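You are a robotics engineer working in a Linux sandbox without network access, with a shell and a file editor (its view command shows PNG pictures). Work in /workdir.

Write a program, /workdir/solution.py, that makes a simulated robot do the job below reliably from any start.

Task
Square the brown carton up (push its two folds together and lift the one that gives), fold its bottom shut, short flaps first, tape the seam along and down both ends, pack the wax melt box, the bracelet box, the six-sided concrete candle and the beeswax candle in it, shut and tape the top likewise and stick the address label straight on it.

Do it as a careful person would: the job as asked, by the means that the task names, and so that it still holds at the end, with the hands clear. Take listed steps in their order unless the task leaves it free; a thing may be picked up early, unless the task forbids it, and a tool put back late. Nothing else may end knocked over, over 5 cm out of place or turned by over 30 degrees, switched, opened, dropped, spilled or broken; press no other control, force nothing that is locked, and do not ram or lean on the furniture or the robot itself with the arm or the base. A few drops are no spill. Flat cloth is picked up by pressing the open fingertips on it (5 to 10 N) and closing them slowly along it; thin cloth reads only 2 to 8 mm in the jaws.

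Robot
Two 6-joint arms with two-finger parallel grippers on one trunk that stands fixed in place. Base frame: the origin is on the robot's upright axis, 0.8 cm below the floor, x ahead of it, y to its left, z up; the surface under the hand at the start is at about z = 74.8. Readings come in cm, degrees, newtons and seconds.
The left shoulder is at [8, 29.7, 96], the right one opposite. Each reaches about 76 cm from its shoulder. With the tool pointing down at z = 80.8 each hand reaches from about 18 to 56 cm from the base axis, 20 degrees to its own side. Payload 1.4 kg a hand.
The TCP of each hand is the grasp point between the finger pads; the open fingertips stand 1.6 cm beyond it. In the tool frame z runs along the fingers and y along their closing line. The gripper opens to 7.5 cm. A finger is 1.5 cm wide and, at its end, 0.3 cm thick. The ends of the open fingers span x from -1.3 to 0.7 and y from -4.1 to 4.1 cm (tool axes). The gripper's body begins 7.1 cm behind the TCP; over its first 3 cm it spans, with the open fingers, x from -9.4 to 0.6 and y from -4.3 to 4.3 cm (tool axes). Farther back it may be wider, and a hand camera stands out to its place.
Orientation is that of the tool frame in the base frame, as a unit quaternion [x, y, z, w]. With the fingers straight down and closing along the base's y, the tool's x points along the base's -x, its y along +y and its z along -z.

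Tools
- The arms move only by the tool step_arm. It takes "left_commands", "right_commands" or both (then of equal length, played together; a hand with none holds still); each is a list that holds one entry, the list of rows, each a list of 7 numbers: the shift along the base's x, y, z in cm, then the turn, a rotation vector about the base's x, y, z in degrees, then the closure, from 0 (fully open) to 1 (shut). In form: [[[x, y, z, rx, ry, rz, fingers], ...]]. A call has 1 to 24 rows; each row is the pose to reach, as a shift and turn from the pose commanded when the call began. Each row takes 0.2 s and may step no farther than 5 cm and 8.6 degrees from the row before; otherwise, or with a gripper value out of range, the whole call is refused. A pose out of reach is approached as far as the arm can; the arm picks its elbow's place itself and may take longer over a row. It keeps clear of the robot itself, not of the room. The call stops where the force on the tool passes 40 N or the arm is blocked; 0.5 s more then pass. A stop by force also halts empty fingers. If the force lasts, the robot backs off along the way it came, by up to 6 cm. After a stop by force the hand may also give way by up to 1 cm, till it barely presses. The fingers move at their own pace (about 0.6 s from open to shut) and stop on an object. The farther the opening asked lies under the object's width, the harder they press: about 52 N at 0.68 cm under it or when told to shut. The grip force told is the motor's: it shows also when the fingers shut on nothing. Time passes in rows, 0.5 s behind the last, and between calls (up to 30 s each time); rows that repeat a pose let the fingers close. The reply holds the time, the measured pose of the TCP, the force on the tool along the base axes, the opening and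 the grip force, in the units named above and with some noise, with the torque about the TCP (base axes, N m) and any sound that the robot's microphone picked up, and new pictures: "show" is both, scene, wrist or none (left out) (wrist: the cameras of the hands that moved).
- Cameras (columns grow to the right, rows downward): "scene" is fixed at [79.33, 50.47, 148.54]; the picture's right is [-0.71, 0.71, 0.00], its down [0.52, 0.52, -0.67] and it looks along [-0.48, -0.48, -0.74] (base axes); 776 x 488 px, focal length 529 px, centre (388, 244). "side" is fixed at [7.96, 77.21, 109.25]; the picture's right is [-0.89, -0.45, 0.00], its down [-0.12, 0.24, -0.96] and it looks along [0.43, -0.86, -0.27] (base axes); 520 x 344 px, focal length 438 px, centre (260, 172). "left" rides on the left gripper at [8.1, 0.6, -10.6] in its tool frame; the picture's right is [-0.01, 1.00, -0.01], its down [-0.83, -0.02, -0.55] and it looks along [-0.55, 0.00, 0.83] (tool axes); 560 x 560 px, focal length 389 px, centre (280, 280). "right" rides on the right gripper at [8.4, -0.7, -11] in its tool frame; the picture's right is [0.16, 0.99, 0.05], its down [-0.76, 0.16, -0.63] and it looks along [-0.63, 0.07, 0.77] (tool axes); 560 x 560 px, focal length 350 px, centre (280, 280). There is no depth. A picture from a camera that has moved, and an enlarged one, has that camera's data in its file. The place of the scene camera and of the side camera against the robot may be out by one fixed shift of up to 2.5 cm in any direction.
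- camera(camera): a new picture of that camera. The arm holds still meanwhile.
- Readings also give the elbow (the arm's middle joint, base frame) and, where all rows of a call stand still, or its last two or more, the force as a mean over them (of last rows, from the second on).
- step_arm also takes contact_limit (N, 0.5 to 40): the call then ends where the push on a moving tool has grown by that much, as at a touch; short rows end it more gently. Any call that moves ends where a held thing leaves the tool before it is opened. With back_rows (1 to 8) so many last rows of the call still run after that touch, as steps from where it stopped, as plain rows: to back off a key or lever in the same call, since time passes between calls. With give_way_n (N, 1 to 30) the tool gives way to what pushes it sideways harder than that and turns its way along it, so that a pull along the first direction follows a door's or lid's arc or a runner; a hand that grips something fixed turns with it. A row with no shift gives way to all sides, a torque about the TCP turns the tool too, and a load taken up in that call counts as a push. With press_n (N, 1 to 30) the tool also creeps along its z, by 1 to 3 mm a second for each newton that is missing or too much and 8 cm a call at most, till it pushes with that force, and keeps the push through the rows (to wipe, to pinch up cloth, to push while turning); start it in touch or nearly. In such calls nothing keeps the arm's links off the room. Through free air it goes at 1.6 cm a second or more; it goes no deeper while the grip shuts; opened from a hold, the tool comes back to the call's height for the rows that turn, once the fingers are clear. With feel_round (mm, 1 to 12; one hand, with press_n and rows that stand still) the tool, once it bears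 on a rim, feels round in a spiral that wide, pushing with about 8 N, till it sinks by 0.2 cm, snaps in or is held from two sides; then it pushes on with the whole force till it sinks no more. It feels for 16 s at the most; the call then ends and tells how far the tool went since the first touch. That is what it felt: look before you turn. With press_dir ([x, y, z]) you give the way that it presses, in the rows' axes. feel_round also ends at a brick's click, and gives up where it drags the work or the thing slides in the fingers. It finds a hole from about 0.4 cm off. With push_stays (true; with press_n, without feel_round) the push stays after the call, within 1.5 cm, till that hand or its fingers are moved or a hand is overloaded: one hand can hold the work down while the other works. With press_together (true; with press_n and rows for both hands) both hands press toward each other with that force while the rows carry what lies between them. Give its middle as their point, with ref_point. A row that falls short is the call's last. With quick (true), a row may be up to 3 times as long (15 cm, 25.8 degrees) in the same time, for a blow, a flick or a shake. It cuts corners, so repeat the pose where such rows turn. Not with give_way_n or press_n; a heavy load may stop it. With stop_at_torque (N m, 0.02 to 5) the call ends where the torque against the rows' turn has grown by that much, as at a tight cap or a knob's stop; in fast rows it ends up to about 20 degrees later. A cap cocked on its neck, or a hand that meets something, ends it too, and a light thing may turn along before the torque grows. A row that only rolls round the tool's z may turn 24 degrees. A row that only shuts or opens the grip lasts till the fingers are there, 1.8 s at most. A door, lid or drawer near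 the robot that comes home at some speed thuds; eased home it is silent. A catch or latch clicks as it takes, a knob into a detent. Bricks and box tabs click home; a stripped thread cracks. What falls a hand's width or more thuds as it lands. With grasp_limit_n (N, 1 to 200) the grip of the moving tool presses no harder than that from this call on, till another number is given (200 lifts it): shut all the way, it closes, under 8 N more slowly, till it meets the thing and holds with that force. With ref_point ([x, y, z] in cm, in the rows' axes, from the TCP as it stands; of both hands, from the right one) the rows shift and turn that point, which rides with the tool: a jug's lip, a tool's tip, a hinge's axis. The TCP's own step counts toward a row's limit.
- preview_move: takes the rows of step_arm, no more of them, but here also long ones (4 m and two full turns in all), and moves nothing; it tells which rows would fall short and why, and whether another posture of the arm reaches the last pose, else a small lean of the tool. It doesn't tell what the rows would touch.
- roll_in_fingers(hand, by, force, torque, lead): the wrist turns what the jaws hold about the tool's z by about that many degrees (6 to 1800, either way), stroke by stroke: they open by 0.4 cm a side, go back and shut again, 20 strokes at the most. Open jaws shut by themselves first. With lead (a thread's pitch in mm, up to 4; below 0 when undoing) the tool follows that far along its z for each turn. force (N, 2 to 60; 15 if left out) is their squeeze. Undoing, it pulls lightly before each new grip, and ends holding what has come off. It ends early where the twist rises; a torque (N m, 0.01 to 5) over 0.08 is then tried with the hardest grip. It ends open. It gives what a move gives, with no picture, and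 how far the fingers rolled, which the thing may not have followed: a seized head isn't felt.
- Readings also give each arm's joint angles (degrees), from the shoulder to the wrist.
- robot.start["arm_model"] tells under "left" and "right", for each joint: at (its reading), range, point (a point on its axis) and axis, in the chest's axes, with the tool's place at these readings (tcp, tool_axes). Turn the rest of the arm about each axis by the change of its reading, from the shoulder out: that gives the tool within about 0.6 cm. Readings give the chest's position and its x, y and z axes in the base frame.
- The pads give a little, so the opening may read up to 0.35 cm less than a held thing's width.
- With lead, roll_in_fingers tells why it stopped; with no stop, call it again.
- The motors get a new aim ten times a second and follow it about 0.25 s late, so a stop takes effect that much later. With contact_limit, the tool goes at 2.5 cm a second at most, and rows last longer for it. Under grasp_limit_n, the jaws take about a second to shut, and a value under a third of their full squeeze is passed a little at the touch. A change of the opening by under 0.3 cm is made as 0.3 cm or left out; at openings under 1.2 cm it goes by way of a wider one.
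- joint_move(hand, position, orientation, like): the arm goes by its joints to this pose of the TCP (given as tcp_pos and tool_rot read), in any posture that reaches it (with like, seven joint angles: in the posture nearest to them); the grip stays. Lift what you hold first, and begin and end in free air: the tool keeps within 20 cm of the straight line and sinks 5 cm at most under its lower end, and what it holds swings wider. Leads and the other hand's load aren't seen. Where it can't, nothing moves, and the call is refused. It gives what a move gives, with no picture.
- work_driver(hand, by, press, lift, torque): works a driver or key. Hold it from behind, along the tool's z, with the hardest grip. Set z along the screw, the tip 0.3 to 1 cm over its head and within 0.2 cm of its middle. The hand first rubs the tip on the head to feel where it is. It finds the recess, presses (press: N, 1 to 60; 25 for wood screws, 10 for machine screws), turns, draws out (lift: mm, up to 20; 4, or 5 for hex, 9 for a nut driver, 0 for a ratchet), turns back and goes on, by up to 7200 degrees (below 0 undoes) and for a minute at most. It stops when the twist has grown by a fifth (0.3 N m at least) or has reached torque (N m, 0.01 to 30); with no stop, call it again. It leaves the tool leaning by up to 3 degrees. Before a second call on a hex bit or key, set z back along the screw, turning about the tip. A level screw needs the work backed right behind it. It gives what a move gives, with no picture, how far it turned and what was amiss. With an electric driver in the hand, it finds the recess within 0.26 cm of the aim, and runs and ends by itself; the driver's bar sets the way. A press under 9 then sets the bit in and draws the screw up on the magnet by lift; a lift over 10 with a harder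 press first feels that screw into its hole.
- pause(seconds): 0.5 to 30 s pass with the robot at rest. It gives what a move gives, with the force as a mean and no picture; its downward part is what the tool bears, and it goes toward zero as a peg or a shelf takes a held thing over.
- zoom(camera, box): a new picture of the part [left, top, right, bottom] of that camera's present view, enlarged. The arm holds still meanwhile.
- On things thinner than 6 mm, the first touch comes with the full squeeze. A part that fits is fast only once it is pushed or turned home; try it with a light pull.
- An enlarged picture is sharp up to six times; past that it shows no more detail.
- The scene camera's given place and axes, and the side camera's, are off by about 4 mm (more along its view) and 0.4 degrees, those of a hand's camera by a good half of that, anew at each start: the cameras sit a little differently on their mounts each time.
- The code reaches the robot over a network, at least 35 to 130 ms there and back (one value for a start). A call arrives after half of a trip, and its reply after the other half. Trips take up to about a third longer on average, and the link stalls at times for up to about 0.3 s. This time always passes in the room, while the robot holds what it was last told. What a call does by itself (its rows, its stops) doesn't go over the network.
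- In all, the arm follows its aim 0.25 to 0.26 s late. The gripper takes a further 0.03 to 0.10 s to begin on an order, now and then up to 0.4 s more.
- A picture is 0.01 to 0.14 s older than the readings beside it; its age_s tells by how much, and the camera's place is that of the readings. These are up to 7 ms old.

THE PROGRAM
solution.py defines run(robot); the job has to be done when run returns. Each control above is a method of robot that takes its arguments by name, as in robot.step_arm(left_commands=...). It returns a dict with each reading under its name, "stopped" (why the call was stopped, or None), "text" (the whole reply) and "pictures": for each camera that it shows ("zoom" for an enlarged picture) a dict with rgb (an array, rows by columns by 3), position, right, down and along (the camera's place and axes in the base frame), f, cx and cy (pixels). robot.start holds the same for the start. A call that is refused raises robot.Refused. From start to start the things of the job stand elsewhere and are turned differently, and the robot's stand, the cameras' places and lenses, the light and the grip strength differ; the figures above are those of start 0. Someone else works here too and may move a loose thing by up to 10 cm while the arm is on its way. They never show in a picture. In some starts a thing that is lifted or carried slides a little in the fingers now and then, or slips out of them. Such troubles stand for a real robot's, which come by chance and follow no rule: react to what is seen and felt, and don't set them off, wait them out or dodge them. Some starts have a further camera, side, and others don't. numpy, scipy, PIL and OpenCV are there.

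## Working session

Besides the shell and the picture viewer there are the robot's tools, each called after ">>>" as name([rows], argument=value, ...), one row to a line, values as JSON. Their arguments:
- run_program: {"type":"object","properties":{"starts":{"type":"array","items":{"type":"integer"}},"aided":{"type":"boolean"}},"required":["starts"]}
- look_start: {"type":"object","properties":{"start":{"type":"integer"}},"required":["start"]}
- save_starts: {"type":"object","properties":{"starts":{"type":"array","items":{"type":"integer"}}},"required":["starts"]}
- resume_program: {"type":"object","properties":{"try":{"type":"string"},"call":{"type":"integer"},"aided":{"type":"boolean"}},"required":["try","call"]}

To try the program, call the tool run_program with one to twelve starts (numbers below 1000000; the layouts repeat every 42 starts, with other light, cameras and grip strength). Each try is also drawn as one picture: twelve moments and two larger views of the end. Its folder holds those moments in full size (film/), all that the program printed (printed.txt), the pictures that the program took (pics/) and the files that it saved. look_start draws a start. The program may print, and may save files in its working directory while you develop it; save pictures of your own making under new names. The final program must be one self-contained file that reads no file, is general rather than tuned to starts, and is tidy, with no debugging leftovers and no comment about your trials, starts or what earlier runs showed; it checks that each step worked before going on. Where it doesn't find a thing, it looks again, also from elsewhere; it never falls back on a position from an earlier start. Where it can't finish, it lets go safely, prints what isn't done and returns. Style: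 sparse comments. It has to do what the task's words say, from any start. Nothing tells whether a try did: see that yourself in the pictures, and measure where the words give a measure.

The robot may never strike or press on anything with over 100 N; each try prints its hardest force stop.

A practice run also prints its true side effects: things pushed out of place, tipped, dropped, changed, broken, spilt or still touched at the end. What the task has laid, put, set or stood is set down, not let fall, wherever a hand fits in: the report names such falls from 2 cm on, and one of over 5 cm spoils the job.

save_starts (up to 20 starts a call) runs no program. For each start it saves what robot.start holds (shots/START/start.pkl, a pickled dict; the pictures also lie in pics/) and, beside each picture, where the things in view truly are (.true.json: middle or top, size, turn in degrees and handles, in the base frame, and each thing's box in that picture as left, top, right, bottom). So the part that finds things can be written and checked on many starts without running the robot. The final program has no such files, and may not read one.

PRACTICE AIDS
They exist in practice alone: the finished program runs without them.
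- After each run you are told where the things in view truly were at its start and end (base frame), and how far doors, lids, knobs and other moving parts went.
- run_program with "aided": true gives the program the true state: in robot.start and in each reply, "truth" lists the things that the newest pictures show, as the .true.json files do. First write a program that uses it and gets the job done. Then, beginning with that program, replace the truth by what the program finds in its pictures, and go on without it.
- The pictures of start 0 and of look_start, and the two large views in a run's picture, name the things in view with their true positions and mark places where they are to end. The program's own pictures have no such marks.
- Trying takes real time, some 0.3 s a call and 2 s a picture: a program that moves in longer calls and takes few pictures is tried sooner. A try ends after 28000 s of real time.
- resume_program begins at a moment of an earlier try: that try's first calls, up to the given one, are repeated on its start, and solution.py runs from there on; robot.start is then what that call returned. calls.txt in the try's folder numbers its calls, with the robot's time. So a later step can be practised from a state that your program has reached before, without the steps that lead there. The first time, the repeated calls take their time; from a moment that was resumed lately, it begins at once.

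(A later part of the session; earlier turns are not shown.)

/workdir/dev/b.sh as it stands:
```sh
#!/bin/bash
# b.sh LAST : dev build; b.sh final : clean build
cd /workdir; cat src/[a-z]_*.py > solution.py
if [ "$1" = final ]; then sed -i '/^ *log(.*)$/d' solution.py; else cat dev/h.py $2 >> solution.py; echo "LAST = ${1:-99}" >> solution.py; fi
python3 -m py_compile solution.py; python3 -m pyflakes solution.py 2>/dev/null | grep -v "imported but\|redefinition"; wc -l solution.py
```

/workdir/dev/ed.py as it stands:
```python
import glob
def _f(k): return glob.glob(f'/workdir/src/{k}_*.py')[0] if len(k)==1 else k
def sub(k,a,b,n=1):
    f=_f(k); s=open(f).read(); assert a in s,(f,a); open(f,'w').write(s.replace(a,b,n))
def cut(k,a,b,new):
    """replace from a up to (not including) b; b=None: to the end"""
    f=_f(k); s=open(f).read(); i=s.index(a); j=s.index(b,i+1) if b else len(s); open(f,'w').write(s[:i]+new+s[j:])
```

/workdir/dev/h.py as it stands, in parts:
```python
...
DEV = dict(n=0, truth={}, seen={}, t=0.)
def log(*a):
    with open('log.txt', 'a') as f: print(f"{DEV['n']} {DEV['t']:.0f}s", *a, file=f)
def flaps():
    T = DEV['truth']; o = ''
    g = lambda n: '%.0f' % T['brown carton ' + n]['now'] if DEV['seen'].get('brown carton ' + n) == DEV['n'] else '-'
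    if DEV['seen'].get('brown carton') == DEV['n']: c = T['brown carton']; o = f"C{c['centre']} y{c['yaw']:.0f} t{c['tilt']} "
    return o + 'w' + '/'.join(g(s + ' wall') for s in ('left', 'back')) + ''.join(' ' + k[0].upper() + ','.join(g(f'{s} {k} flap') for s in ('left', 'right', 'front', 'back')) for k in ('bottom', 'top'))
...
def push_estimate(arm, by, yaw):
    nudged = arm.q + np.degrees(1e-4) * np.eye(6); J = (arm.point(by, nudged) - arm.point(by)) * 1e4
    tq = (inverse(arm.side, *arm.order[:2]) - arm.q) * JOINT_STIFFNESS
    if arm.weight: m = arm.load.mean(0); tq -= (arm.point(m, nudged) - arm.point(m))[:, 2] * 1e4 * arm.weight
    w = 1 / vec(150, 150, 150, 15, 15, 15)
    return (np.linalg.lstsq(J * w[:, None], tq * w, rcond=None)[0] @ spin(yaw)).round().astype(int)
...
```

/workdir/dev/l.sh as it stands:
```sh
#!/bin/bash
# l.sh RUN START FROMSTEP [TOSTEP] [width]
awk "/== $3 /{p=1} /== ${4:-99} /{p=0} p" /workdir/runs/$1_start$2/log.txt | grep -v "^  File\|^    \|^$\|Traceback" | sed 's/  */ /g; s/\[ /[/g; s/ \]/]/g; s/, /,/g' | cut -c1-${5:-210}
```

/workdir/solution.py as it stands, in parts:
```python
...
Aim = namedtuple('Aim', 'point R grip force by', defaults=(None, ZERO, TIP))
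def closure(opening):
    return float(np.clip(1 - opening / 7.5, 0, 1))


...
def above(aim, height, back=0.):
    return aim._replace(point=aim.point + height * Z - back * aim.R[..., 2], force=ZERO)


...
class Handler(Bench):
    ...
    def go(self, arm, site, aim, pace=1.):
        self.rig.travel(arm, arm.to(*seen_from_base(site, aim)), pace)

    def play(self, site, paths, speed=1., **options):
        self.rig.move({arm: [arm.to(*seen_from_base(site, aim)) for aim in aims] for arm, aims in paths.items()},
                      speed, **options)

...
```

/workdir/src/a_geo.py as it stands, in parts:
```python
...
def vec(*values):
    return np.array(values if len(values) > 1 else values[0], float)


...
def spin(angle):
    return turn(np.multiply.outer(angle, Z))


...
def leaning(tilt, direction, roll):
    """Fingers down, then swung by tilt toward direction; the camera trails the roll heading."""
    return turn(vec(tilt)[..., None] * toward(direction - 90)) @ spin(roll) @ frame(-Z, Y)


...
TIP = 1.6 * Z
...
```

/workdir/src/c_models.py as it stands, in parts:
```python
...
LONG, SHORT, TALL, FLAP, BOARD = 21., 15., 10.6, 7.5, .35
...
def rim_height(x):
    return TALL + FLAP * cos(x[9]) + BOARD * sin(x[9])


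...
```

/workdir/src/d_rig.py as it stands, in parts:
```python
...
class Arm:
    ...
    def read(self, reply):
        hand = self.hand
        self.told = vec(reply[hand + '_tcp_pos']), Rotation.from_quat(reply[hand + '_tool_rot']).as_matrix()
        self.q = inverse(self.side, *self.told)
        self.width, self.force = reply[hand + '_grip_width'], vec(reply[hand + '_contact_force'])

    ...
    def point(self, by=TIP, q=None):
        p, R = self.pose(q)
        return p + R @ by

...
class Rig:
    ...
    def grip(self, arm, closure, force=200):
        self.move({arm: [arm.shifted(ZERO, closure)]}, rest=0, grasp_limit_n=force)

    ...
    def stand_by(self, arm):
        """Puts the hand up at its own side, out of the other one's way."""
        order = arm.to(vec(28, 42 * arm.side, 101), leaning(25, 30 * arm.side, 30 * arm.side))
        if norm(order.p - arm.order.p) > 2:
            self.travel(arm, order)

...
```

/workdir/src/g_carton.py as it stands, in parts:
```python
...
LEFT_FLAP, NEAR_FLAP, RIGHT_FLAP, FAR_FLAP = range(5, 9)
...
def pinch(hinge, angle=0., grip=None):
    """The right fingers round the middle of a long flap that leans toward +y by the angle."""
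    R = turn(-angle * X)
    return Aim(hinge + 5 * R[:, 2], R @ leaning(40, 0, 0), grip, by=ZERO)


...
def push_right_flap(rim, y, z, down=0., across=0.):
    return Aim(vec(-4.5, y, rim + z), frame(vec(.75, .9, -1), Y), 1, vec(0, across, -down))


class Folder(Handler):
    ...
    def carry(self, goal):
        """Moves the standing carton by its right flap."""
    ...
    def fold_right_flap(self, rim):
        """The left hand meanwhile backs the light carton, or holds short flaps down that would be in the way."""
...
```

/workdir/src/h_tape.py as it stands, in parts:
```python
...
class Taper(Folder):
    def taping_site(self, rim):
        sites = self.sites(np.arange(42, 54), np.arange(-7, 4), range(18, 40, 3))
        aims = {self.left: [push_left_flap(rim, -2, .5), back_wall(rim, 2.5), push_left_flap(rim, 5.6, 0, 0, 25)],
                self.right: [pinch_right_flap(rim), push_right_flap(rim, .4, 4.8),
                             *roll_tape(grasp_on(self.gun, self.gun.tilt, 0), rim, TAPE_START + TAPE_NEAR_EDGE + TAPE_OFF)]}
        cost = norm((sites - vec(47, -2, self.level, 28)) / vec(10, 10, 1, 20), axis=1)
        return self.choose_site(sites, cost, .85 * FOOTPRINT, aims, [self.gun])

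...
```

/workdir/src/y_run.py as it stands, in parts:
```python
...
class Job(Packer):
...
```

>>> run_program(starts=[2,4,6,9], aided=true)

```text
start 2: the program ran to its end; ended at 532 s after 273 calls; force stops 0; side effects: parcel carton right is still touched; picture: runs/065_start2/film.png
truly, at the start (base frame, cm): brown carton middle [47.5, 6.8, 74.3], turned -91.0 degrees; wax melt box middle [50.8, 45.7, 75.5], turned -172.0 degrees; brown carton inside top [42.8, 7.0, 82.0], turned -91.0 degrees; bracelet box middle [61.2, 30.7, 75.7], turned -45.0 degrees; six-sided concrete candle middle [49.0, 27.1, 76.3], turned 179.0 degrees; beeswax candle middle [38.6, 22.5, 78.0], turned 14.0 degrees; address label middle [51.1, -45.8, 81.6], turned -73.0 degrees; brown carton back bottom flap middle [38.0, -7.9, 75.2], turned to 0.0 degrees (shut 90.0, open 0.0); brown carton right bottom flap middle [38.3, -10.9, 74.6], turned to -0.0 degrees (shut 90.0, open 0.0); brown carton front bottom flap middle [38.4, 7.1, 74.3], turned to 0.0 degrees (shut 90.0, open 0.0); brown carton left bottom flap middle [38.8, 10.1, 75.0], turned to 0.0 degrees (shut 90.0, open 0.0); brown carton back wall middle [47.1, -8.1, 75.2], turned to 178.0 degrees (shut 90.0, open 0.0); brown carton right wall middle [47.0, -11.2, 74.6], turned to 2.0 degrees (shut 90.0, open 0.0); brown carton left wall middle [47.6, 9.8, 75.0], turned to 2.0 degrees (shut 90.0, open 0.0); brown carton back top flap middle [56.3, -8.4, 75.2], turned to 0.0 degrees (shut 90.0, open 0.0); brown carton right top flap middle [55.8, -11.4, 74.6], turned to -0.0 degrees (shut 90.0, open 0.0)
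truly, at the end (base frame, cm): brown carton middle [27.7, -10.3, 85.9], turned -179.0 degrees; wax melt box middle [50.8, 45.7, 75.5], turned -172.0 degrees; brown carton inside top [25.9, -17.9, 90.4], turned -179.0 degrees; bracelet box middle [61.2, 30.7, 75.7], turned -45.0 degrees; six-sided concrete candle middle [40.0, 25.2, 76.3], turned 180.0 degrees; beeswax candle middle [40.1, 35.9, 78.0], turned 45.0 degrees; address label middle [51.1, -45.8, 81.6], turned -73.0 degrees; brown carton left wall middle [37.5, -17.9, 90.3], turned to 89.2 degrees (shut 90.0, open 0.0); brown carton left bottom flap middle [32.0, -17.8, 93.2], turned to 91.2 degrees (shut 90.0, open 0.0); brown carton front bottom flap middle [24.0, -10.2, 94.3], turned to 0.2 degrees (shut 90.0, open 0.0); brown carton left top flap middle [40.9, -18.0, 82.3], turned to 1.1 degrees (shut 90.0, open 0.0); brown carton back bottom flap middle [24.5, -22.7, 93.2], turned to 48.6 degrees (shut 90.0, open 0.0); brown carton back wall middle [27.6, -25.7, 86.1], turned to 90.8 degrees (shut 90.0, open 0.0); brown carton right bottom flap middle [19.6, -18.1, 87.0], turned to 101.4 degrees (shut 90.0, open 0.0); brown carton front top flap middle [31.4, -10.5, 77.5], turned to 0.4 degrees (shut 90.0, open 0.0); brown carton back top flap middle [31.3, -25.5, 77.8], turned to 5.2 degrees (shut 90.0, open 0.0)
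truly, parts that move: brown carton back bottom flap turns from 90 (shut) to 0 (open) degrees: 0 at the start, -12.2 to 90.7 on the way, 48.6 at the end; brown carton right bottom flap turns from 90 (shut) to 0 (open) degrees: -0 at the start, -0 to 167.7 on the way, 101.4 at the end; brown carton front bottom flap turns from 90 (shut) to 0 (open) degrees: 0 at the start, 0 to 1.9 on the way, 0.2 at the end; brown carton left bottom flap turns from 90 (shut) to 0 (open) degrees: 0 at the start, 0 to 151.8 on the way, 91.2 at the end; brown carton back wall turns from 90 (shut) to 0 (open) degrees: 178 at the start, 45 to 178 on the way, 90.8 at the end; brown carton right wall turns from 90 (shut) to 0 (open) degrees: 2 at the start, 2 to 135 on the way, 90.1 at the end; brown carton left wall turns from 90 (shut) to 0 (open) degrees: 2 at the start, 2 to 135 on the way, 89.2 at the end; brown carton back top flap turns from 90 (shut) to 0 (open) degrees: 0 at the start, -0.6 to 8.4 on the way, 5.2 at the end
FAILED 7 turn_over Failed('the carton is not standing as it should')
cpu 61 s, 409 MB

start 4: the program ran to its end; ended at 606 s after 294 calls; force stops 0; side effects: none; picture: runs/065_start4/film.png
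truly, at the start (base frame, cm): brown carton middle [32.8, -1.2, 73.5], turned -21.0 degrees; wax melt box middle [56.1, 17.3, 74.7], turned -142.0 degrees; brown carton inside top [31.2, -5.6, 81.2], turned -21.0 degrees; bracelet box middle [40.9, 39.7, 74.9], turned 81.0 degrees; six-sided concrete candle middle [35.9, 27.2, 75.6], turned 175.0 degrees; beeswax candle middle [43.7, 21.1, 77.4], turned -52.0 degrees; address label middle [58.9, -39.5, 80.9], turned -96.0 degrees; brown carton left bottom flap middle [26.9, -8.2, 74.2], turned to 0.0 degrees (shut 90.0, open 0.0); brown carton front bottom flap middle [29.6, -9.7, 73.5], turned to 0.0 degrees (shut 90.0, open 0.0); brown carton left wall middle [30.0, -0.1, 74.2], turned to 2.0 degrees (shut 90.0, open 0.0); brown carton left top flap middle [33.2, 8.1, 74.2], turned to 0.0 degrees (shut 90.0, open 0.0); brown carton back bottom flap middle [43.6, -15.0, 74.4], turned to 0.0 degrees (shut 90.0, open 0.0); brown carton front top flap middle [36.1, 7.4, 73.5], turned to 0.0 degrees (shut 90.0, open 0.0); brown carton back wall middle [46.8, -6.5, 74.4], turned to 178.0 degrees (shut 90.0, open 0.0); brown carton right bottom flap middle [46.5, -15.7, 73.8], turned to -0.0 degrees (shut 90.0, open 0.0); red tape gun middle [39.9, -28.6, 76.2], turned -52.0 degrees
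truly, at the end (base frame, cm): brown carton middle [50.0, -6.5, 86.2], turned -176.0 degrees; wax melt box middle [54.0, 41.6, 74.7], turned -89.0 degrees; brown carton inside top [50.5, -14.2, 90.9], turned -176.0 degrees; bracelet box middle [40.9, 39.7, 74.9], turned 81.0 degrees; six-sided concrete candle middle [35.9, 27.2, 75.6], turned 175.0 degrees; beeswax candle middle [34.1, 49.5, 77.4], turned -7.0 degrees; address label middle [58.9, -39.5, 80.9], turned -96.0 degrees; brown carton front top flap middle [50.0, -6.6, 77.1], turned to 1.5 degrees (shut 90.0, open 0.0); brown carton right wall middle [40.2, -14.9, 86.2], turned to 92.3 degrees (shut 90.0, open 0.0); brown carton right bottom flap middle [44.0, -14.5, 90.9], turned to 94.0 degrees (shut 90.0, open 0.0); brown carton front bottom flap middle [50.0, -6.5, 95.4], turned to -0.6 degrees (shut 90.0, open 0.0); brown carton right top flap middle [40.3, -14.9, 77.5], turned to 1.5 degrees (shut 90.0, open 0.0); brown carton back bottom flap middle [51.5, -18.7, 93.8], turned to 53.6 degrees (shut 90.0, open 0.0); brown carton left bottom flap middle [57.7, -13.8, 91.1], turned to 90.9 degrees (shut 90.0, open 0.0); brown carton back wall middle [51.7, -21.8, 86.2], turned to 87.7 degrees (shut 90.0, open 0.0); brown carton left wall middle [61.5, -13.4, 86.2], turned to 92.3 degrees (shut 90.0, open 0.0)
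truly, parts that move: brown carton left bottom flap turns from 90 (shut) to 0 (open) degrees: 0 at the start, 0 to 150.8 on the way, 90.9 at the end; brown carton front bottom flap turns from 90 (shut) to 0 (open) degrees: 0 at the start, -6.4 to 3 on the way, -0.6 at the end; brown carton left wall turns from 90 (shut) to 0 (open) degrees: 2 at the start, 2 to 133.2 on the way, 92.3 at the end; brown carton left top flap turns from 90 (shut) to 0 (open) degrees: 0 at the start, 0 to 1.4 on the way, 1.1 at the end; brown carton back bottom flap turns from 90 (shut) to 0 (open) degrees: 0 at the start, -13 to 90.8 on the way, 53.6 at the end; brown carton front top flap turns from 90 (shut) to 0 (open) degrees: 0 at the start, -1.6 to 4.4 on the way, 1.5 at the end; brown carton back wall turns from 90 (shut) to 0 (open) degrees: 178 at the start, 46.8 to 178 on the way, 87.7 at the end; brown carton right bottom flap turns from 90 (shut) to 0 (open) degrees: -0 at the start, -0.1 to 155.7 on the way, 94 at the end
FAILED 5 fold_long_flaps Failed('the long flaps are not shut')
cpu 60 s, 347 MB

start 6: the program ran to its end; ended at 375 s after 178 calls; force stops 0; side effects: parcel carton back bottom is still touched; picture: runs/065_start6/film.png
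truly, at the start (base frame, cm): brown carton middle [53.4, 17.7, 74.9], turned -100.0 degrees; wax melt box middle [59.7, 49.2, 76.1], turned -142.0 degrees; brown carton inside top [48.7, 18.5, 82.5], turned -100.0 degrees; bracelet box middle [45.2, 54.6, 76.3], turned -43.0 degrees; six-sided concrete candle middle [54.9, 34.6, 76.7], turned -73.0 degrees; beeswax candle middle [36.1, 41.5, 78.2], turned -71.0 degrees; address label middle [63.5, -34.0, 82.2], turned -105.0 degrees; brown carton back bottom flap middle [41.9, 4.5, 75.8], turned to 0.0 degrees (shut 90.0, open 0.0); brown carton back wall middle [50.9, 3.0, 75.8], turned to 178.0 degrees (shut 90.0, open 0.0); brown carton front bottom flap middle [44.4, 19.3, 74.9], turned to 0.0 degrees (shut 90.0, open 0.0); brown carton left bottom flap middle [45.3, 22.2, 75.5], turned to 0.0 degrees (shut 90.0, open 0.0); red tape gun middle [55.9, -17.5, 77.6], turned 45.0 degrees; brown carton back top flap middle [59.9, 1.4, 75.8], turned to 0.0 degrees (shut 90.0, open 0.0); brown carton left wall middle [53.9, 20.7, 75.5], turned to 2.0 degrees (shut 90.0, open 0.0)
truly, at the end (base frame, cm): brown carton middle [50.3, -3.2, 87.6], turned -172.0 degrees; wax melt box middle [59.7, 49.2, 76.1], turned -142.0 degrees; brown carton inside top [51.4, -10.8, 92.3], turned -172.0 degrees; bracelet box middle [45.2, 54.6, 76.3], turned -43.0 degrees; six-sided concrete candle middle [50.2, 39.7, 76.7], turned -59.0 degrees; beeswax candle middle [36.1, 41.5, 78.2], turned -71.0 degrees; address label middle [63.5, -34.0, 82.2], turned -105.0 degrees; red tape gun middle [44.2, -35.4, 77.6], turned -78.0 degrees; brown carton front top flap middle [50.4, -3.6, 78.5], turned to 4.7 degrees (shut 90.0,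 open 0.0); brown carton right wall middle [40.8, -12.3, 87.6], turned to 90.3 degrees (shut 90.0, open 0.0); brown carton right bottom flap middle [44.6, -11.7, 92.2], turned to 94.6 degrees (shut 90.0, open 0.0); brown carton front bottom flap middle [50.3, -3.3, 96.7], turned to 1.5 degrees (shut 90.0, open 0.0); brown carton right top flap middle [40.9, -12.3, 78.8], turned to 1.2 degrees (shut 90.0, open 0.0); brown carton back top flap middle [52.5, -18.4, 78.5], turned to 1.0 degrees (shut 90.0, open 0.0); brown carton back wall middle [52.5, -18.5, 87.6], turned to 89.7 degrees (shut 90.0, open 0.0); brown carton left bottom flap middle [58.2, -9.9, 92.4], turned to 91.7 degrees (shut 90.0, open 0.0)
truly, parts that move: brown carton back bottom flap turns from 90 (shut) to 0 (open) degrees: 0 at the start, -13.5 to 90.4 on the way, 53.3 at the end; brown carton back wall turns from 90 (shut) to 0 (open) degrees: 178 at the start, 45.2 to 178 on the way, 89.7 at the end; brown carton front bottom flap turns from 90 (shut) to 0 (open) degrees: 0 at the start, 0 to 1.5 on the way, 1.5 at the end; brown carton left bottom flap turns from 90 (shut) to 0 (open) degrees: 0 at the start, 0 to 152.1 on the way, 91.7 at the end; brown carton back top flap turns from 90 (shut) to 0 (open) degrees: 0 at the start, -0.1 to 10.6 on the way, 1 at the end; brown carton left wall turns from 90 (shut) to 0 (open) degrees: 2 at the start, 2 to 134.8 on the way, 89.9 at the end; brown carton left top flap turns from 90 (shut) to 0 (open) degrees: 0 at the start, 0 to 1.9 on the way, 1.2 at the end; brown carton front top flap turns from 90 (shut) to 0 (open) degrees: 0 at the start, -1.7 to 4.7 on the way, 4.7 at the end
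FAILED 6 tape Failed("stopped in row 7 (right hand): the force on the tool changed by as much as was asked; the commanded pose now lies on the row's line, as far along as the tool got")
cpu 31 s, 346 MB

start 9: the program ran to its end; ended at 510 s after 248 calls; force stops 0; side effects: parcel carton right is still touched; picture: runs/065_start9/film.png
truly, at the start (base frame, cm): brown carton middle [43.0, 7.0, 74.9], turned -70.0 degrees; wax melt box middle [62.6, 1.8, 76.1], turned -70.0 degrees; brown carton inside top [38.5, 5.4, 82.6], turned -70.0 degrees; bracelet box middle [53.8, 33.3, 76.3], turned 1.0 degrees; six-sided concrete candle middle [37.2, 28.0, 76.9], turned -33.0 degrees; beeswax candle middle [49.3, 48.1, 78.5], turned -72.0 degrees; address label middle [59.9, -46.1, 82.2], turned -49.0 degrees; brown carton back bottom flap middle [39.5, -10.2, 75.8], turned to 0.0 degrees (shut 90.0, open 0.0); brown carton front bottom flap middle [34.4, 3.9, 74.9], turned to 0.0 degrees (shut 90.0, open 0.0); brown carton left bottom flap middle [33.7, 6.8, 75.5], turned to 0.0 degrees (shut 90.0, open 0.0); brown carton right bottom flap middle [40.9, -12.9, 75.1], turned to -0.0 degrees (shut 90.0, open 0.0); brown carton back wall middle [48.1, -7.1, 75.8], turned to 178.0 degrees (shut 90.0, open 0.0); brown carton left wall middle [41.9, 9.8, 75.5], turned to 2.0 degrees (shut 90.0, open 0.0); red tape gun middle [50.5, -25.9, 77.6], turned 37.0 degrees; brown carton back top flap middle [56.7, -4.0, 75.8], turned to 0.0 degrees (shut 90.0, open 0.0); brown carton front top flap middle [51.6, 10.1, 74.9], turned to 0.0 degrees (shut 90.0, open 0.0)
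truly, at the end (base frame, cm): brown carton middle [26.6, -6.8, 87.7], turned -177.0 degrees; wax melt box middle [57.9, 30.5, 76.1], turned -75.0 degrees; brown carton inside top [26.2, -14.6, 92.2], turned -177.0 degrees; bracelet box middle [40.1, 41.9, 76.3], turned -60.0 degrees; six-sided concrete candle middle [37.2, 28.0, 76.9], turned -33.0 degrees; beeswax candle middle [49.3, 48.1, 78.5], turned -72.0 degrees; address label middle [59.9, -46.1, 82.2], turned -49.0 degrees; brown carton left bottom flap middle [32.6, -14.1, 93.5], turned to 90.5 degrees (shut 90.0, open 0.0); brown carton back bottom flap middle [25.4, -19.3, 94.9], turned to 53.1 degrees (shut 90.0, open 0.0); brown carton left wall middle [37.2, -14.0, 89.3], turned to 87.4 degrees (shut 90.0, open 0.0); brown carton front bottom flap middle [25.1, -7.1, 96.7], turned to 1.3 degrees (shut 90.0, open 0.0); brown carton back wall middle [26.8, -22.2, 87.4], turned to 92.6 degrees (shut 90.0, open 0.0); brown carton right bottom flap middle [19.2, -15.1, 91.0], turned to 93.8 degrees (shut 90.0, open 0.0); brown carton left top flap middle [38.6, -13.8, 80.7], turned to 1.1 degrees (shut 90.0, open 0.0); brown carton back top flap middle [28.3, -21.7, 78.4], turned to 5.3 degrees (shut 90.0, open 0.0); brown carton front top flap middle [28.2, -6.7, 78.7], turned to 0.4 degrees (shut 90.0, open 0.0)
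truly, parts that move: brown carton back bottom flap turns from 90 (shut) to 0 (open) degrees: 0 at the start, -12.7 to 90.5 on the way, 53.1 at the end; brown carton front bottom flap turns from 90 (shut) to 0 (open) degrees: 0 at the start, 0 to 1.5 on the way, 1.3 at the end; brown carton left bottom flap turns from 90 (shut) to 0 (open) degrees: 0 at the start, 0 to 151.1 on the way, 90.5 at the end; brown carton right bottom flap turns from 90 (shut) to 0 (open) degrees: -0 at the start, -0 to 155.9 on the way, 93.8 at the end; brown carton back wall turns from 90 (shut) to 0 (open) degrees: 178 at the start, 45 to 178 on the way, 92.6 at the end; brown carton left wall turns from 90 (shut) to 0 (open) degrees: 2 at the start, 2 to 135 on the way, 87.4 at the end; brown carton back top flap turns from 90 (shut) to 0 (open) degrees: 0 at the start, 0 to 11.5 on the way, 5.3 at the end; brown carton front top flap turns from 90 (shut) to 0 (open) degrees: 0 at the start, -1.6 to 4.2 on the way, 0.4 at the end
FAILED 7 turn_over Failed('the carton is not standing as it should')
cpu 55 s, 346 MB
```

```bash
cd /workdir && cat > dev/s.sh <<'E'
#!/bin/bash
# s.sh RUN : steps and troubles
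for d in /workdir/runs/$1_start*; do echo -n "#${d##*start} "; grep "== \|TROUBLE\|Error" $d/log.txt | sed 's/ == / /; s/(the readings.*//; s/; the commanded.*//; s/stopped in row//; s/the force on the tool passed its limit at//' | awk '/TROUBLE|Error/{printf "[%s] ",$0;next}{printf "%s:%s@%s ",$3,$1,$2}'; echo; done
E
chmod +x dev/s.sh; dev/s.sh 065
```

```text
#2 0:0@0s 1:66@98s 2:105@162s 3:139@243s 4:151@272s 5:178@341s 6:208@410s 7:258@507s [263 513s !!TROUBLE the carton is not standing as it should] [268 522s !!TROUBLE the carton is not standing as it should] [273 532s !!TROUBLE the carton is not standing as it should] 
#4 0:0@0s 1:42@74s 2:81@136s 3:165@305s 4:177@334s 5:194@371s [224 437s !!TROUBLE the long flaps are not shut] [259 521s !!TROUBLE the long flaps are not shut] [294 605s !!TROUBLE the long flaps are not shut] 
#6 0:0@0s 1:41@75s 2:69@125s 3:114@229s 4:126@258s 5:143@295s 6:173@364s [178 375s !!TROUBLE  7 (right hand): the force on the tool changed by as much as was asked] 
#9 0:0@0s 1:41@79s 2:80@144s 3:125@249s 4:137@280s 5:154@319s 6:184@388s 7:233@484s [238 490s !!TROUBLE the carton is not standing as it should] [243 499s !!TROUBLE the carton is not standing as it should] [248 509s !!TROUBLE the carton is not standing as it should] 
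```

```bash
cd /workdir && dev/l.sh 065 9 5 6 170 | tail -16; dev/l.sh 065 2 5 6 170 | tail -8 | head -4;  dev/l.sh 065 6 5 6 170 | tail -8 | head -4
```

```text
167 343s watch 0.55 [46.4 -1.8 74.6 31.9 89.4 0.6 94.2 0.2 91.4 0.] ERR[-0.2 -0.2 -0.2] -0 C[42.6,5.0,87.6] y-148 t90 w90/90 B91,94,0,1 T-,-0,1,-
168 349s fold_right_flap:1549 L[37.6 5.4 91.] F[5 -1 0] w6.78 m8 C[42.6,5.0,87.6] y-148 t90 w90/90 B91,94,0,1 T-,-0,1,- 
169 350s fold_right_flap:1550 L[39. 3.1 91.] F[-5 4 1] w6.78 m13 C[42.7,4.9,87.6] y-148 t90 w90/90 B91,94,0,1 T-,-0,1,- 
170 353s fold_right_flap:1551 R[48.4 -14. 98.7] F[1 0 3] w0.00 m15 C[42.7,4.9,87.6] y-148 t90 w90/90 B91,94,0,1 T-,-0,1,- 
171 356s fold_right_flap:1552 R[46.3 -8.4 97.6] F[10 -7 5] w0.00 m30 C[42.4,5.4,87.6] y-148 t90 w92/88 B91,94,0,20 T-,-0,4,- 
172 361s fold_right_flap:1555 R[43.9 -6.5 93.2] F[-4 3 13] w0.00 m44 C[42.8,4.8,87.6] y-147 t90 w-/90 B91,94,0,90 T-,-0,-1,5 
173 362s fold_right_flap:1557 L[37.6 6. 92.4] F[6 -2 -1] w6.78 m8 C[42.8,4.7,87.6] y-147 t90 w-/90 B92,94,0,90 T-,-0,-1,5 
174 366s look:786 L[39.6 8.7 104.6] F[1 1 -5] w6.78 m12 C[42.8,4.7,87.6] y-147 t90 w90/90 B92,94,0,90 T-,-0,-,5 
176 366s watch 0.59 [46.7 -2.1 74.6 32.2 90.2 0.7 96.5 90.9 94.3 0.] ERR[-0.2 -0.3 -0.2] -1 C[42.8,4.7,87.6] y-147 t90 w90/90 B92,94,0,90 T-,-0,-,5
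177 370s fold_long_flaps:1568 L[39.6 6.7 98.3] F[0 0 2] w0.00 m24 C[42.8,4.7,87.6] y-147 t90 w90/90 B92,94,0,90 T-,-0,-,5 
178 375s fold_long_flaps:1569 L[46.2 -3.9 96.6] F[-5 4 2] w0.00 m29 R[44. -8.3 91.] F[-6 0 4] w0.00 m45 C[50.7,-3.7,87.6] y-177 t90 w-/88 B91,121,1,89 T-,1,-1,8 
179 379s fold_long_flaps:1572 L[43.7 -2.8 85.6] F[0 1 2] w0.00 m27 C[50.6,-4.3,87.6] y-177 t90 w-/88 B91,121,2,88 T-,1,-2,12 
180 382s fold_long_flaps:1573 R[46.7 -10.6 102.8] F[-9 0 -4] w0.00 m21 C[50.5,-3.9,87.6] y-177 t90 w-/88 B91,94,2,53 T-,1,-0,6 
181 385s look:786 R[43.6 -10. 105.] F[7 3 4] w0.00 m16 C[50.5,-3.9,87.6] y-177 t90 w-/88 B91,94,2,53 T-,1,-0,6 
183 385s watch 0.17 [46.8 -2. 74.6 33. 91.1 103.5 92.5 105.2 86.1 0.] ERR[0.6 -4.5 -0.2] 30 C[50.5,-3.9,87.6] y-177 t90 w-/88 B91,94,2,53 T-,1,-0,6
183 385s watch 0.51 [50.7 -11.7 74.6 2.3 91.9 86. 95.3 86. 86.4 0.] ERR[-0.4 -0.1 -0.2] -1 C[50.5,-3.9,87.6] y-177 t90 w-/88 B91,94,2,53 T-,1,-0,6
200 387s watch 0.57 [48.6 -2.2 73.9 32.2 87.9 1.7 98.1 99. 82.5 0.] ERR[0.3 -0.1 -0.3] 0 C[44.4,4.5,87.0] y-148 t90 w88/92 B93,102,0,91 T-,-0,-,8
201 391s fold_long_flaps:1568 L[41.4 6.5 97.4] F[-6 2 -1] w0.00 m20 C[44.4,4.5,87.0] y-148 t90 w88/92 B93,102,0,91 T-,-0,-,8 
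202 396s fold_long_flaps:1569 L[47.9 -4. 95.9] F[-4 4 1] w0.00 m31 R[45.2 -8.3 90.] F[3 0 3] w0.00 m41 C[49.9,-3.6,87.1] y-164 t90 w89/91 B92,116,2,85 T-,1,-2,- 
203 400s fold_long_flaps:1572 L[45.7 -2.9 84.8] F[1 0 3] w0.00 m30 C[50.1,-4.3,87.0] y-164 t90 w89/91 B92,116,2,82 T-,1,-1,- 
165 342s watch 0.59 [47.3 -2.2 74.3 31.6 90.6 2.7 88.4 90.5 86. 0.] ERR[0.1 0.1 -0.5] -0 C[43.1,4.2,87.6] y-148 t90 w91/89 B92,94,1,90 T-,-0,-,6
166 346s fold_long_flaps:1568 L[40.1 6.6 97.7] F[-5 1 -2] w0.00 m21 C[43.1,4.2,87.6] y-148 t90 w91/89 B92,94,1,90 T-,-0,-,6 
167 351s fold_long_flaps:1569 L[46.6 -3.9 96.2] F[-6 4 1] w0.00 m30 R[44.3 -8.5 90.7] F[0 2 5] w0.00 m44 C[50.5,-3.6,87.6] y-172 t90 w-/90 B92,121,1,90 T-,1,-1,9 
168 355s fold_long_flaps:1572 L[44.3 -3. 85.3] F[-1 0 2] w0.00 m29 C[50.5,-4.4,87.6] y-172 t90 w-/90 B92,121,2,88 T-,1,-2,11 
```

```bash
cd /workdir && cat > dev/x1.py <<'E'
def state(self, site, rim, tag=''):
    S = spin(site[3]); log('S', tag, *[f"{((a.point(vec(-.4,0,1.6)) - site[:3]) @ S - rim * Z).round(1)} f{push_estimate(a, TIP, site[3])}" for a in self.rig.arms], ((vec(DEV['truth']['brown carton']['centre']) - site[:3]) @ S).round(1), flaps().split(']')[-1])
def fold_long_flaps(self):
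    carton, left, right = self.carton, self.left, self.right
    rim = rim_height(carton.x) + .1
    self.carry(self.taping_site(rim)); site = carton.x
    self.fold_right_flap(rim)
    push = partial(push_left_flap, rim)
    def hold(z, down): return Aim(vec(-2.5, -4.2, rim + z), leaning(32, 70, 70), 1, -down * Z)
    state(self, site, rim)
    self.play(site, {right: [push_right_flap(rim, -3.4, 1, 1), hold(1, 1)]}); state(self, site, rim)
    self.play(site, {right: [hold(.3, 18)]}); state(self, site, rim)
    self.go(left, site, push(11, 5.6, 0, 62))
    for a in (push(8, 5.6, 0, 62), push(6.5, 5.6, 1, 62), push(5, 5.4, 2, 65), push(3.5, 5.3, 2, 67), push(2, 5.1, 2, 70), push(.5, 5, 2, 73), push(-1.6, 4.5), push(-2.4, .6, 3)):
        self.play(site, {left: [a]}, .7); state(self, site, rim)
Job.fold_long_flaps = fold_long_flaps
E
dev/b.sh 5 dev/x1.py
```

```text
1999 solution.py
```

>>> resume_program(try="063_start9", call=153, aided=true)

```text
start 9: the program ran to its end; ended at 384 s after 31 calls; force stops 0; side effects: parcel carton back bottom is still touched; parcel carton front bottom is still touched; picture: runs/066_start9/film.png
truly, at the start (base frame, cm): brown carton middle [43.0, 7.0, 74.9], turned -70.0 degrees; wax melt box middle [62.6, 1.8, 76.1], turned -70.0 degrees; brown carton inside top [38.5, 5.4, 82.6], turned -70.0 degrees; bracelet box middle [53.8, 33.3, 76.3], turned 1.0 degrees; six-sided concrete candle middle [37.2, 28.0, 76.9], turned -33.0 degrees; beeswax candle middle [49.3, 48.1, 78.5], turned -72.0 degrees; address label middle [59.9, -46.1, 82.2], turned -49.0 degrees; brown carton back bottom flap middle [39.5, -10.2, 75.8], turned to 0.0 degrees (shut 90.0, open 0.0); brown carton front bottom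 flap middle [34.4, 3.9, 74.9], turned to 0.0 degrees (shut 90.0, open 0.0); brown carton left bottom flap middle [33.7, 6.8, 75.5], turned to 0.0 degrees (shut 90.0, open 0.0); brown carton right bottom flap middle [40.9, -12.9, 75.1], turned to -0.0 degrees (shut 90.0, open 0.0); brown carton back wall middle [48.1, -7.1, 75.8], turned to 178.0 degrees (shut 90.0, open 0.0); brown carton left wall middle [41.9, 9.8, 75.5], turned to 2.0 degrees (shut 90.0, open 0.0); red tape gun middle [50.5, -25.9, 77.6], turned 37.0 degrees; brown carton back top flap middle [56.7, -4.0, 75.8], turned to 0.0 degrees (shut 90.0, open 0.0); brown carton front top flap middle [51.6, 10.1, 74.9], turned to 0.0 degrees (shut 90.0, open 0.0)
truly, at the end (base frame, cm): brown carton middle [44.3, 3.1, 87.6], turned -148.0 degrees; wax melt box middle [58.0, 30.5, 76.1], turned -74.0 degrees; brown carton inside top [48.5, -3.4, 92.2], turned -148.0 degrees; bracelet box middle [40.0, 41.8, 76.3], turned -60.0 degrees; six-sided concrete candle middle [37.2, 28.0, 76.9], turned -33.0 degrees; beeswax candle middle [49.3, 48.1, 78.5], turned -72.0 degrees; address label middle [59.9, -46.1, 82.2], turned -49.0 degrees; brown carton front bottom flap middle [46.4, -0.2, 92.9], turned to 89.6 degrees (shut 90.0, open 0.0); brown carton back bottom flap middle [50.8, -6.6, 92.7], turned to 90.7 degrees (shut 90.0, open 0.0); brown carton right bottom flap middle [42.7, -7.0, 92.1], turned to 94.9 degrees (shut 90.0, open 0.0); brown carton back wall middle [52.8, -9.7, 87.4], turned to 89.1 degrees (shut 90.0, open 0.0); brown carton left bottom flap middle [54.5, 0.3, 91.9], turned to 97.9 degrees (shut 90.0, open 0.0); brown carton right wall middle [39.5, -9.0, 87.5], turned to 90.9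 degrees (shut 90.0, open 0.0); brown carton left wall middle [57.6, 2.4, 87.5], turned to 90.9 degrees (shut 90.0, open 0.0); brown carton front top flap middle [44.3, 3.1, 78.5], turned to 2.0 degrees (shut 90.0, open 0.0); brown carton back top flap middle [52.2, -8.7, 78.4], turned to 15.2 degrees (shut 90.0, open 0.0)
truly, parts that move: brown carton back bottom flap turns from 90 (shut) to 0 (open) degrees: 0 at the start, -0.5 to 90.7 on the way, 90.7 at the end; brown carton front bottom flap turns from 90 (shut) to 0 (open) degrees: 0 at the start, 0 to 89.6 on the way, 89.6 at the end; brown carton left bottom flap turns from 90 (shut) to 0 (open) degrees: 0 at the start, 0 to 97.9 on the way, 97.9 at the end; brown carton right bottom flap turns from 90 (shut) to 0 (open) degrees: -0 at the start, -0 to 94.9 on the way, 94.9 at the end; brown carton back wall turns from 90 (shut) to 0 (open) degrees: 178 at the start, 87.6 to 178 on the way, 89.1 at the end; brown carton left wall turns from 90 (shut) to 0 (open) degrees: 2 at the start, 2 to 92.4 on the way, 90.9 at the end; brown carton back top flap turns from 90 (shut) to 0 (open) degrees: 0 at the start, 0 to 18.6 on the way, 15.2 at the end; brown carton front top flap turns from 90 (shut) to 0 (open) degrees: 0 at the start, -1.9 to 4.2 on the way, 2 at the end
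cpu 2 s, 236 MB
```

```bash
cd /workdir && grep " S \|STOP\|gap" runs/066*/log.txt | sed 's/  */ /g; s/\[ /[/g; s/, /,/g' | cut -c1-140
```

```text
172 363s S [-3.3 11.1 0. ] f[-1 7 4] [-4.3 -2.6 0.7] f[-4 -6 -9] [0.4 7.2 13. ] y-148 t90 w-/90 B94,95,0,91 T-,-0,-2,6
173 367s S [-3.4 11.1 -0. ] f[-1 5 3] [-2.6 -3.2 1.6] f[1 -2 -3] [0.5 7.6 13. ] y-148 t90 w91/89 B91,95,0,81 T-,-,1,2
174 368s S [-3.4 11.2 -0. ] f[-1 4 3] [-2.9 -3.2 0.2] f[0 -3 -15] [0.5 7.5 13. ] y-148 t90 w91/89 B96,95,0,91 T-,-,1,4
176 372s S [-1.8 8.1 5.7] f[1 -3 -1] [-2.9 -3.2 0.2] f[0 -3 -15] [0.5 7.5 13. ] y-148 t90 w91/89 B98,95,0,91 T-,-0,-,3
177 373s S [-1.7 6.8 5.4] f[1 -4 -2] [-2.9 -3.3 0.2] f[0 -3 -15] [0.5 7.3 13. ] y-148 t90 w91/89 B98,95,6,91 T-,-0,-,5
178 374s S [-1.8 6.1 4. ] f[0 -8 -2] [-2.9 -3.9 -0.1] f[-1 -1 -14] [0.5 6.6 13. ] y-148 t90 w91/89 B98,95,7,91 T-,-0,-,10
179 376s S [-2. 4.6 3.8] f[1 -7 -2] [-2.9 -5.1 -0.4] f[0 2 -14] [0.6 5.2 13. ] y-148 t91 w91/89 B98,95,8,91 T-,-0,-,18
180 377s S [-1.9 3.4 3.3] f[1 -14 -4] [-2.9 -5.3 -0.4] f[0 3 -14] [0.6 5.1 13.1] y-148 t92 w91/89 B98,95,23,91 T-,-0,-,19
181 379s S [-1.8 1.7 3.4] f[1 -16 -5] [-2.7 -5.9 -0.5] f[0 5 -14] [0.7 4.6 13.7] y-148 t94 w91/89 B98,95,44,91 T-,-,-1,17
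182 380s fold_long_flaps:1997 L[46. -3.7 97.4] F[-2 2 5] w0.00 m29 gap0.8 C[44.6,2.7,87.6] y-148 t92 w91/89 B98,95,55,91 T-,-1,-,19 
182 380s S [-1.4 -1.5 5. ] f[0 -8 -2] [-2.7 -5.6 -0.4] f[0 4 -14] [0.8 4.8 13. ] y-148 t92 w91/89 B98,95,55,91 T-,-1,-,19
183 383s fold_long_flaps:1997 L[46.4 -4.6 93.4] F[0 2 6] w0.00 m27 gap1.6 C[44.4,3.1,87.6] y-148 t91 w91/89 B98,95,89,91 T-,-,2,16 
183 383s S [-1.5 -2.4 1. ] f[0 -2 -4] [-2.7 -5.1 -0.3] f[0 3 -14] [0.8 5.2 13. ] y-148 t91 w91/89 B98,95,89,91 T-,-,2,16
```

```bash
cd /workdir && python3 - <<'E'
exec(open('dev/ed.py').read())
cut('dev/x1.py','    self.fold_right_flap(rim)','Job.fold','''    self.rig.stand_by(left)
    def pin(angle, down=0., grip=None): return pinch(vec(0, SHORT / 2 + BOARD / 2, rim), -angle, grip)._replace(force=-down * Z)
    self.go(right, site, above(pin(0), 3, 4)._replace(grip=closure(5)))
    self.play(site, {right: [pin(0)]}, 2); self.rig.grip(right, 1, 40); state(self, site, rim, right.width)
    for st in ((0, 6), (15, 7), (30, 7), (45, 7), (60, 6)):
        self.play(site, {right: [pin(*st)]}, 1, swing=3); state(self, site, rim, (st, right.width))
    self.play(site, {right: [pin(30)]}, 1, swing=4); state(self, site, rim)
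    self.rig.grip(right, closure(4)); self.play(site, {right: [above(pin(30), 2, 5)]}, 2); state(self, site, rim)
    site[LEFT_FLAP] = 30
    self.fold_right_flap(rim)
    push = partial(push_left_flap, rim)
    def hold(z, down): return Aim(vec(-2.5, -3.6, rim + z), leaning(32, 70, 70), 1, -down * Z)
    self.play(site, {right: [push_right_flap(rim, -4.4, 1, 1), hold(1, 1)._replace(point=vec(-2.5, -4.8, rim + 1))]}); state(self, site, rim)
    self.play(site, {right: [hold(.3, 16)]}); state(self, site, rim)
    self.go(left, site, push(9, 7.5, 0, 66))
    for a in (push(3, 7.8, 0, 72), push(1.5, 6.3), push(0, 5), push(-1.6, 3.5), push(-2.4, .6, 3)):
        self.play(site, {left: [a]}, .7); state(self, site, rim)
''')
E
dev/b.sh 5 dev/x1.py
```

```text
2007 solution.py
```

>>> resume_program(try="063_start9", call=153, aided=true)

```text
start 9: the program ran to its end; ended at 403 s after 40 calls; force stops 0; side effects: parcel carton back bottom is still touched; parcel carton front bottom is still touched; picture: runs/067_start9/film.png
truly, at the start (base frame, cm): brown carton middle [43.0, 7.0, 74.9], turned -70.0 degrees; wax melt box middle [62.6, 1.8, 76.1], turned -70.0 degrees; brown carton inside top [38.5, 5.4, 82.6], turned -70.0 degrees; bracelet box middle [53.8, 33.3, 76.3], turned 1.0 degrees; six-sided concrete candle middle [37.2, 28.0, 76.9], turned -33.0 degrees; beeswax candle middle [49.3, 48.1, 78.5], turned -72.0 degrees; address label middle [59.9, -46.1, 82.2], turned -49.0 degrees; brown carton back bottom flap middle [39.5, -10.2, 75.8], turned to 0.0 degrees (shut 90.0, open 0.0); brown carton front bottom flap middle [34.4, 3.9, 74.9], turned to 0.0 degrees (shut 90.0, open 0.0); brown carton left bottom flap middle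 [33.7, 6.8, 75.5], turned to 0.0 degrees (shut 90.0, open 0.0); brown carton right bottom flap middle [40.9, -12.9, 75.1], turned to -0.0 degrees (shut 90.0, open 0.0); brown carton back wall middle [48.1, -7.1, 75.8], turned to 178.0 degrees (shut 90.0, open 0.0); brown carton left wall middle [41.9, 9.8, 75.5], turned to 2.0 degrees (shut 90.0, open 0.0); red tape gun middle [50.5, -25.9, 77.6], turned 37.0 degrees; brown carton back top flap middle [56.7, -4.0, 75.8], turned to 0.0 degrees (shut 90.0, open 0.0); brown carton front top flap middle [51.6, 10.1, 74.9], turned to 0.0 degrees (shut 90.0, open 0.0)
truly, at the end (base frame, cm): brown carton middle [42.9, 6.3, 87.5], turned -148.0 degrees; wax melt box middle [58.0, 30.5, 76.1], turned -74.0 degrees; brown carton inside top [47.0, -0.2, 92.3], turned -148.0 degrees; bracelet box middle [40.0, 41.8, 76.3], turned -60.0 degrees; six-sided concrete candle middle [37.2, 28.0, 76.9], turned -33.0 degrees; beeswax candle middle [49.3, 48.1, 78.5], turned -72.0 degrees; address label middle [59.9, -46.1, 82.2], turned -49.0 degrees; brown carton back bottom flap middle [49.2, -3.4, 92.8], turned to 90.6 degrees (shut 90.0, open 0.0); brown carton right bottom flap middle [41.2, -3.8, 92.2], turned to 94.5 degrees (shut 90.0, open 0.0); brown carton front bottom flap middle [44.9, 3.1, 93.4], turned to 82.0 degrees (shut 90.0, open 0.0); brown carton back wall middle [51.3, -6.6, 87.6], turned to 89.5 degrees (shut 90.0, open 0.0); brown carton left bottom flap middle [52.9, 3.5, 92.1], turned to 95.6 degrees (shut 90.0, open 0.0); brown carton right wall middle [38.1, -5.9, 87.6], turned to 90.5 degrees (shut 90.0, open 0.0); brown carton left wall middle [56.1, 5.5, 87.6], turned to 90.5 degrees (shut 90.0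, open 0.0); brown carton back top flap middle [51.5, -7.0, 78.5], turned to -5.7 degrees (shut 90.0, open 0.0); brown carton right top flap middle [38.1, -5.9, 78.8], turned to -0.0 degrees (shut 90.0, open 0.0)
truly, parts that move: brown carton back bottom flap turns from 90 (shut) to 0 (open) degrees: 0 at the start, -12.5 to 90.6 on the way, 90.6 at the end; brown carton front bottom flap turns from 90 (shut) to 0 (open) degrees: 0 at the start, -0.1 to 82 on the way, 82 at the end; brown carton left bottom flap turns from 90 (shut) to 0 (open) degrees: 0 at the start, 0 to 95.6 on the way, 95.6 at the end; brown carton right bottom flap turns from 90 (shut) to 0 (open) degrees: -0 at the start, -0 to 94.8 on the way, 94.5 at the end; brown carton back wall turns from 90 (shut) to 0 (open) degrees: 178 at the start, 88.8 to 178 on the way, 89.5 at the end; brown carton left wall turns from 90 (shut) to 0 (open) degrees: 2 at the start, 2 to 91.2 on the way, 90.5 at the end; brown carton back top flap turns from 90 (shut) to 0 (open) degrees: 0 at the start, -5.7 to 5.8 on the way, -5.7 at the end; brown carton front top flap turns from 90 (shut) to 0 (open) degrees: 0 at the start, -2.1 to 4.4 on the way, 4.3 at the end
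cpu 2 s, 239 MB
```

```bash
cd /workdir && grep " S \|STOP\|gap" runs/067*/log.txt | sed 's/  */ /g; s/\[ /[/g; s/, /,/g' | cut -c1-140
```

```text
170 354s S 0.28 [7.7 46.8 8.5] f[0 1 0] [1.3 7.6 4.1] f[1 0 -1] [0.5 7.9 13. ] y-149 t90 w89/91 B91,95,-0,0 T-,-0,1,-
171 355s S ((0,6),0.28) [7.7 46.8 8.5] f[0 1 0] [1.2 7.7 3.9] f[0 0 -6] [0.5 7.9 13. ] y-149 t90 w89/91 B91,95,-0,0 T-,-0,1,-
172 357s S ((15,7),0.28) [7.7 46.8 8.5] f[0 1 0] [1.4 6.5 3.8] f[-1 1 -6] [0.6 7.7 13. ] y-148 t90 w88/92 B91,95,13,0 T-,-0,1,-
173 359s S ((30,7),0.28) [7.7 46.8 8.5] f[0 1 0] [1.4 5.7 3.4] f[-1 0 -5] [0.7 7.6 13. ] y-148 t90 w88/92 B91,95,28,0 T-,-0,1,-
174 361s S ((45,7),0.28) [7.7 46.8 8.5] f[0 1 0] [1.4 4.9 2.7] f[-1 -1 -6] [0.7 7.6 13. ] y-147 t90 w87/93 B91,95,44,0 T-,-0,1,-
175 363s S ((60,6),0.28) [7.7 46.8 8.5] f[0 1 0] [1.4 4.1 2.2] f[1 2 -5] [0.7 7.5 13.2] y-147 t91 w87/93 B91,95,56,-12 T-,-0,1,-
176 365s S [7.7 46.8 8.5] f[0 1 0] [1.6 5.9 3.7] f[-2 -2 0] [0.8 7.9 13. ] y-147 t90 w87/93 B91,95,30,-1 T-,-0,1,-
178 368s S [7.7 46.8 8.5] f[0 1 0] [-1.7 3.7 8.6] f[-2 -1 2] [0.8 7.9 13. ] y-147 t90 w87/93 B91,95,27,-1 T-,-0,1,-
185 389s S [-3.3 11. 0.1] f[-1 7 4] [-2.7 -3.8 1.7] f[1 -2 -4] [1.3 7.7 13. ] y-148 t90 w90/90 B91,94,27,77 T-,-,1,2
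186 391s S [-3.3 11. 0.1] f[-1 7 4] [-3. -3. 0.3] f[0 -2 -15] [1.4 8.1 13. ] y-148 t90 w90/90 B96,94,27,91 T-,-,4,-2
188 394s fold_long_flaps:2005 L[43.1 0. 100.2] F[-4 2 0] w0.00 m30 gap2.7 C[43.2,5.8,87.6] y-148 t90 w90/90 B96,94,27,91 T-,-0,-,-2 
188 394s S [-1.7 3.1 7.8] f[1 -3 0] [-3. -3. 0.3] f[0 -2 -15] [1.4 8.1 13. ] y-148 t90 w90/90 B96,94,27,91 T-,-0,-,-2
189 396s fold_long_flaps:2005 L[44.1 -1.4 99.3] F[0 0 3] w0.00 m25 gap1.6 C[43.2,5.8,87.6] y-148 t90 w90/90 B96,94,34,91 T-,-0,-,-2 
189 396s S [-1.6 1.5 6.9] f[1 -5 -1] [-3. -3. 0.3] f[0 -2 -15] [1.4 8.1 13. ] y-148 t90 w90/90 B96,94,34,91 T-,-0,-,-2
190 398s fold_long_flaps:2005 L[44.9 -2.7 98.3] F[-5 4 2] w0.00 m26 gap0.7 C[43.2,5.8,87.6] y-148 t90 w90/90 B96,94,46,91 T-,-0,-,-2 
190 398s S [-1.6 -0.1 5.9] f[0 -5 -2] [-3. -3. 0.3] f[0 -2 -15] [1.4 8.1 13. ] y-148 t90 w90/90 B96,94,46,91 T-,-0,-,-2
191 399s fold_long_flaps:2005 L[45.9 -4.2 97.2] F[-5 4 4] w0.00 m28 gap-0.1 C[43.2,5.8,87.6] y-148 t90 w90/90 B96,94,55,91 T-,-0,-,-2 
191 399s S [-1.6 -1.9 4.9] f[0 -4 -3] [-3. -3. 0.3] f[0 -2 -15] [1.4 8.1 13. ] y-148 t90 w90/90 B96,94,55,91 T-,-0,-,-2
192 401s fold_long_flaps:2005 L[46.3 -4.8 93.8] F[0 -1 8] w0.00 m27 gap-0.1 C[42.9,6.3,87.5] y-148 t90 w90/90 B96,94,82,91 T-,-0,-,-6 
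192 401s S [-1.5 -2.6 1.4] f[0 1 -4] [-3. -2.5 0.3] f[0 -3 -14] [1.4 8.7 12.9] y-148 t90 w90/90 B96,94,82,91 T-,-0,-,-6
```

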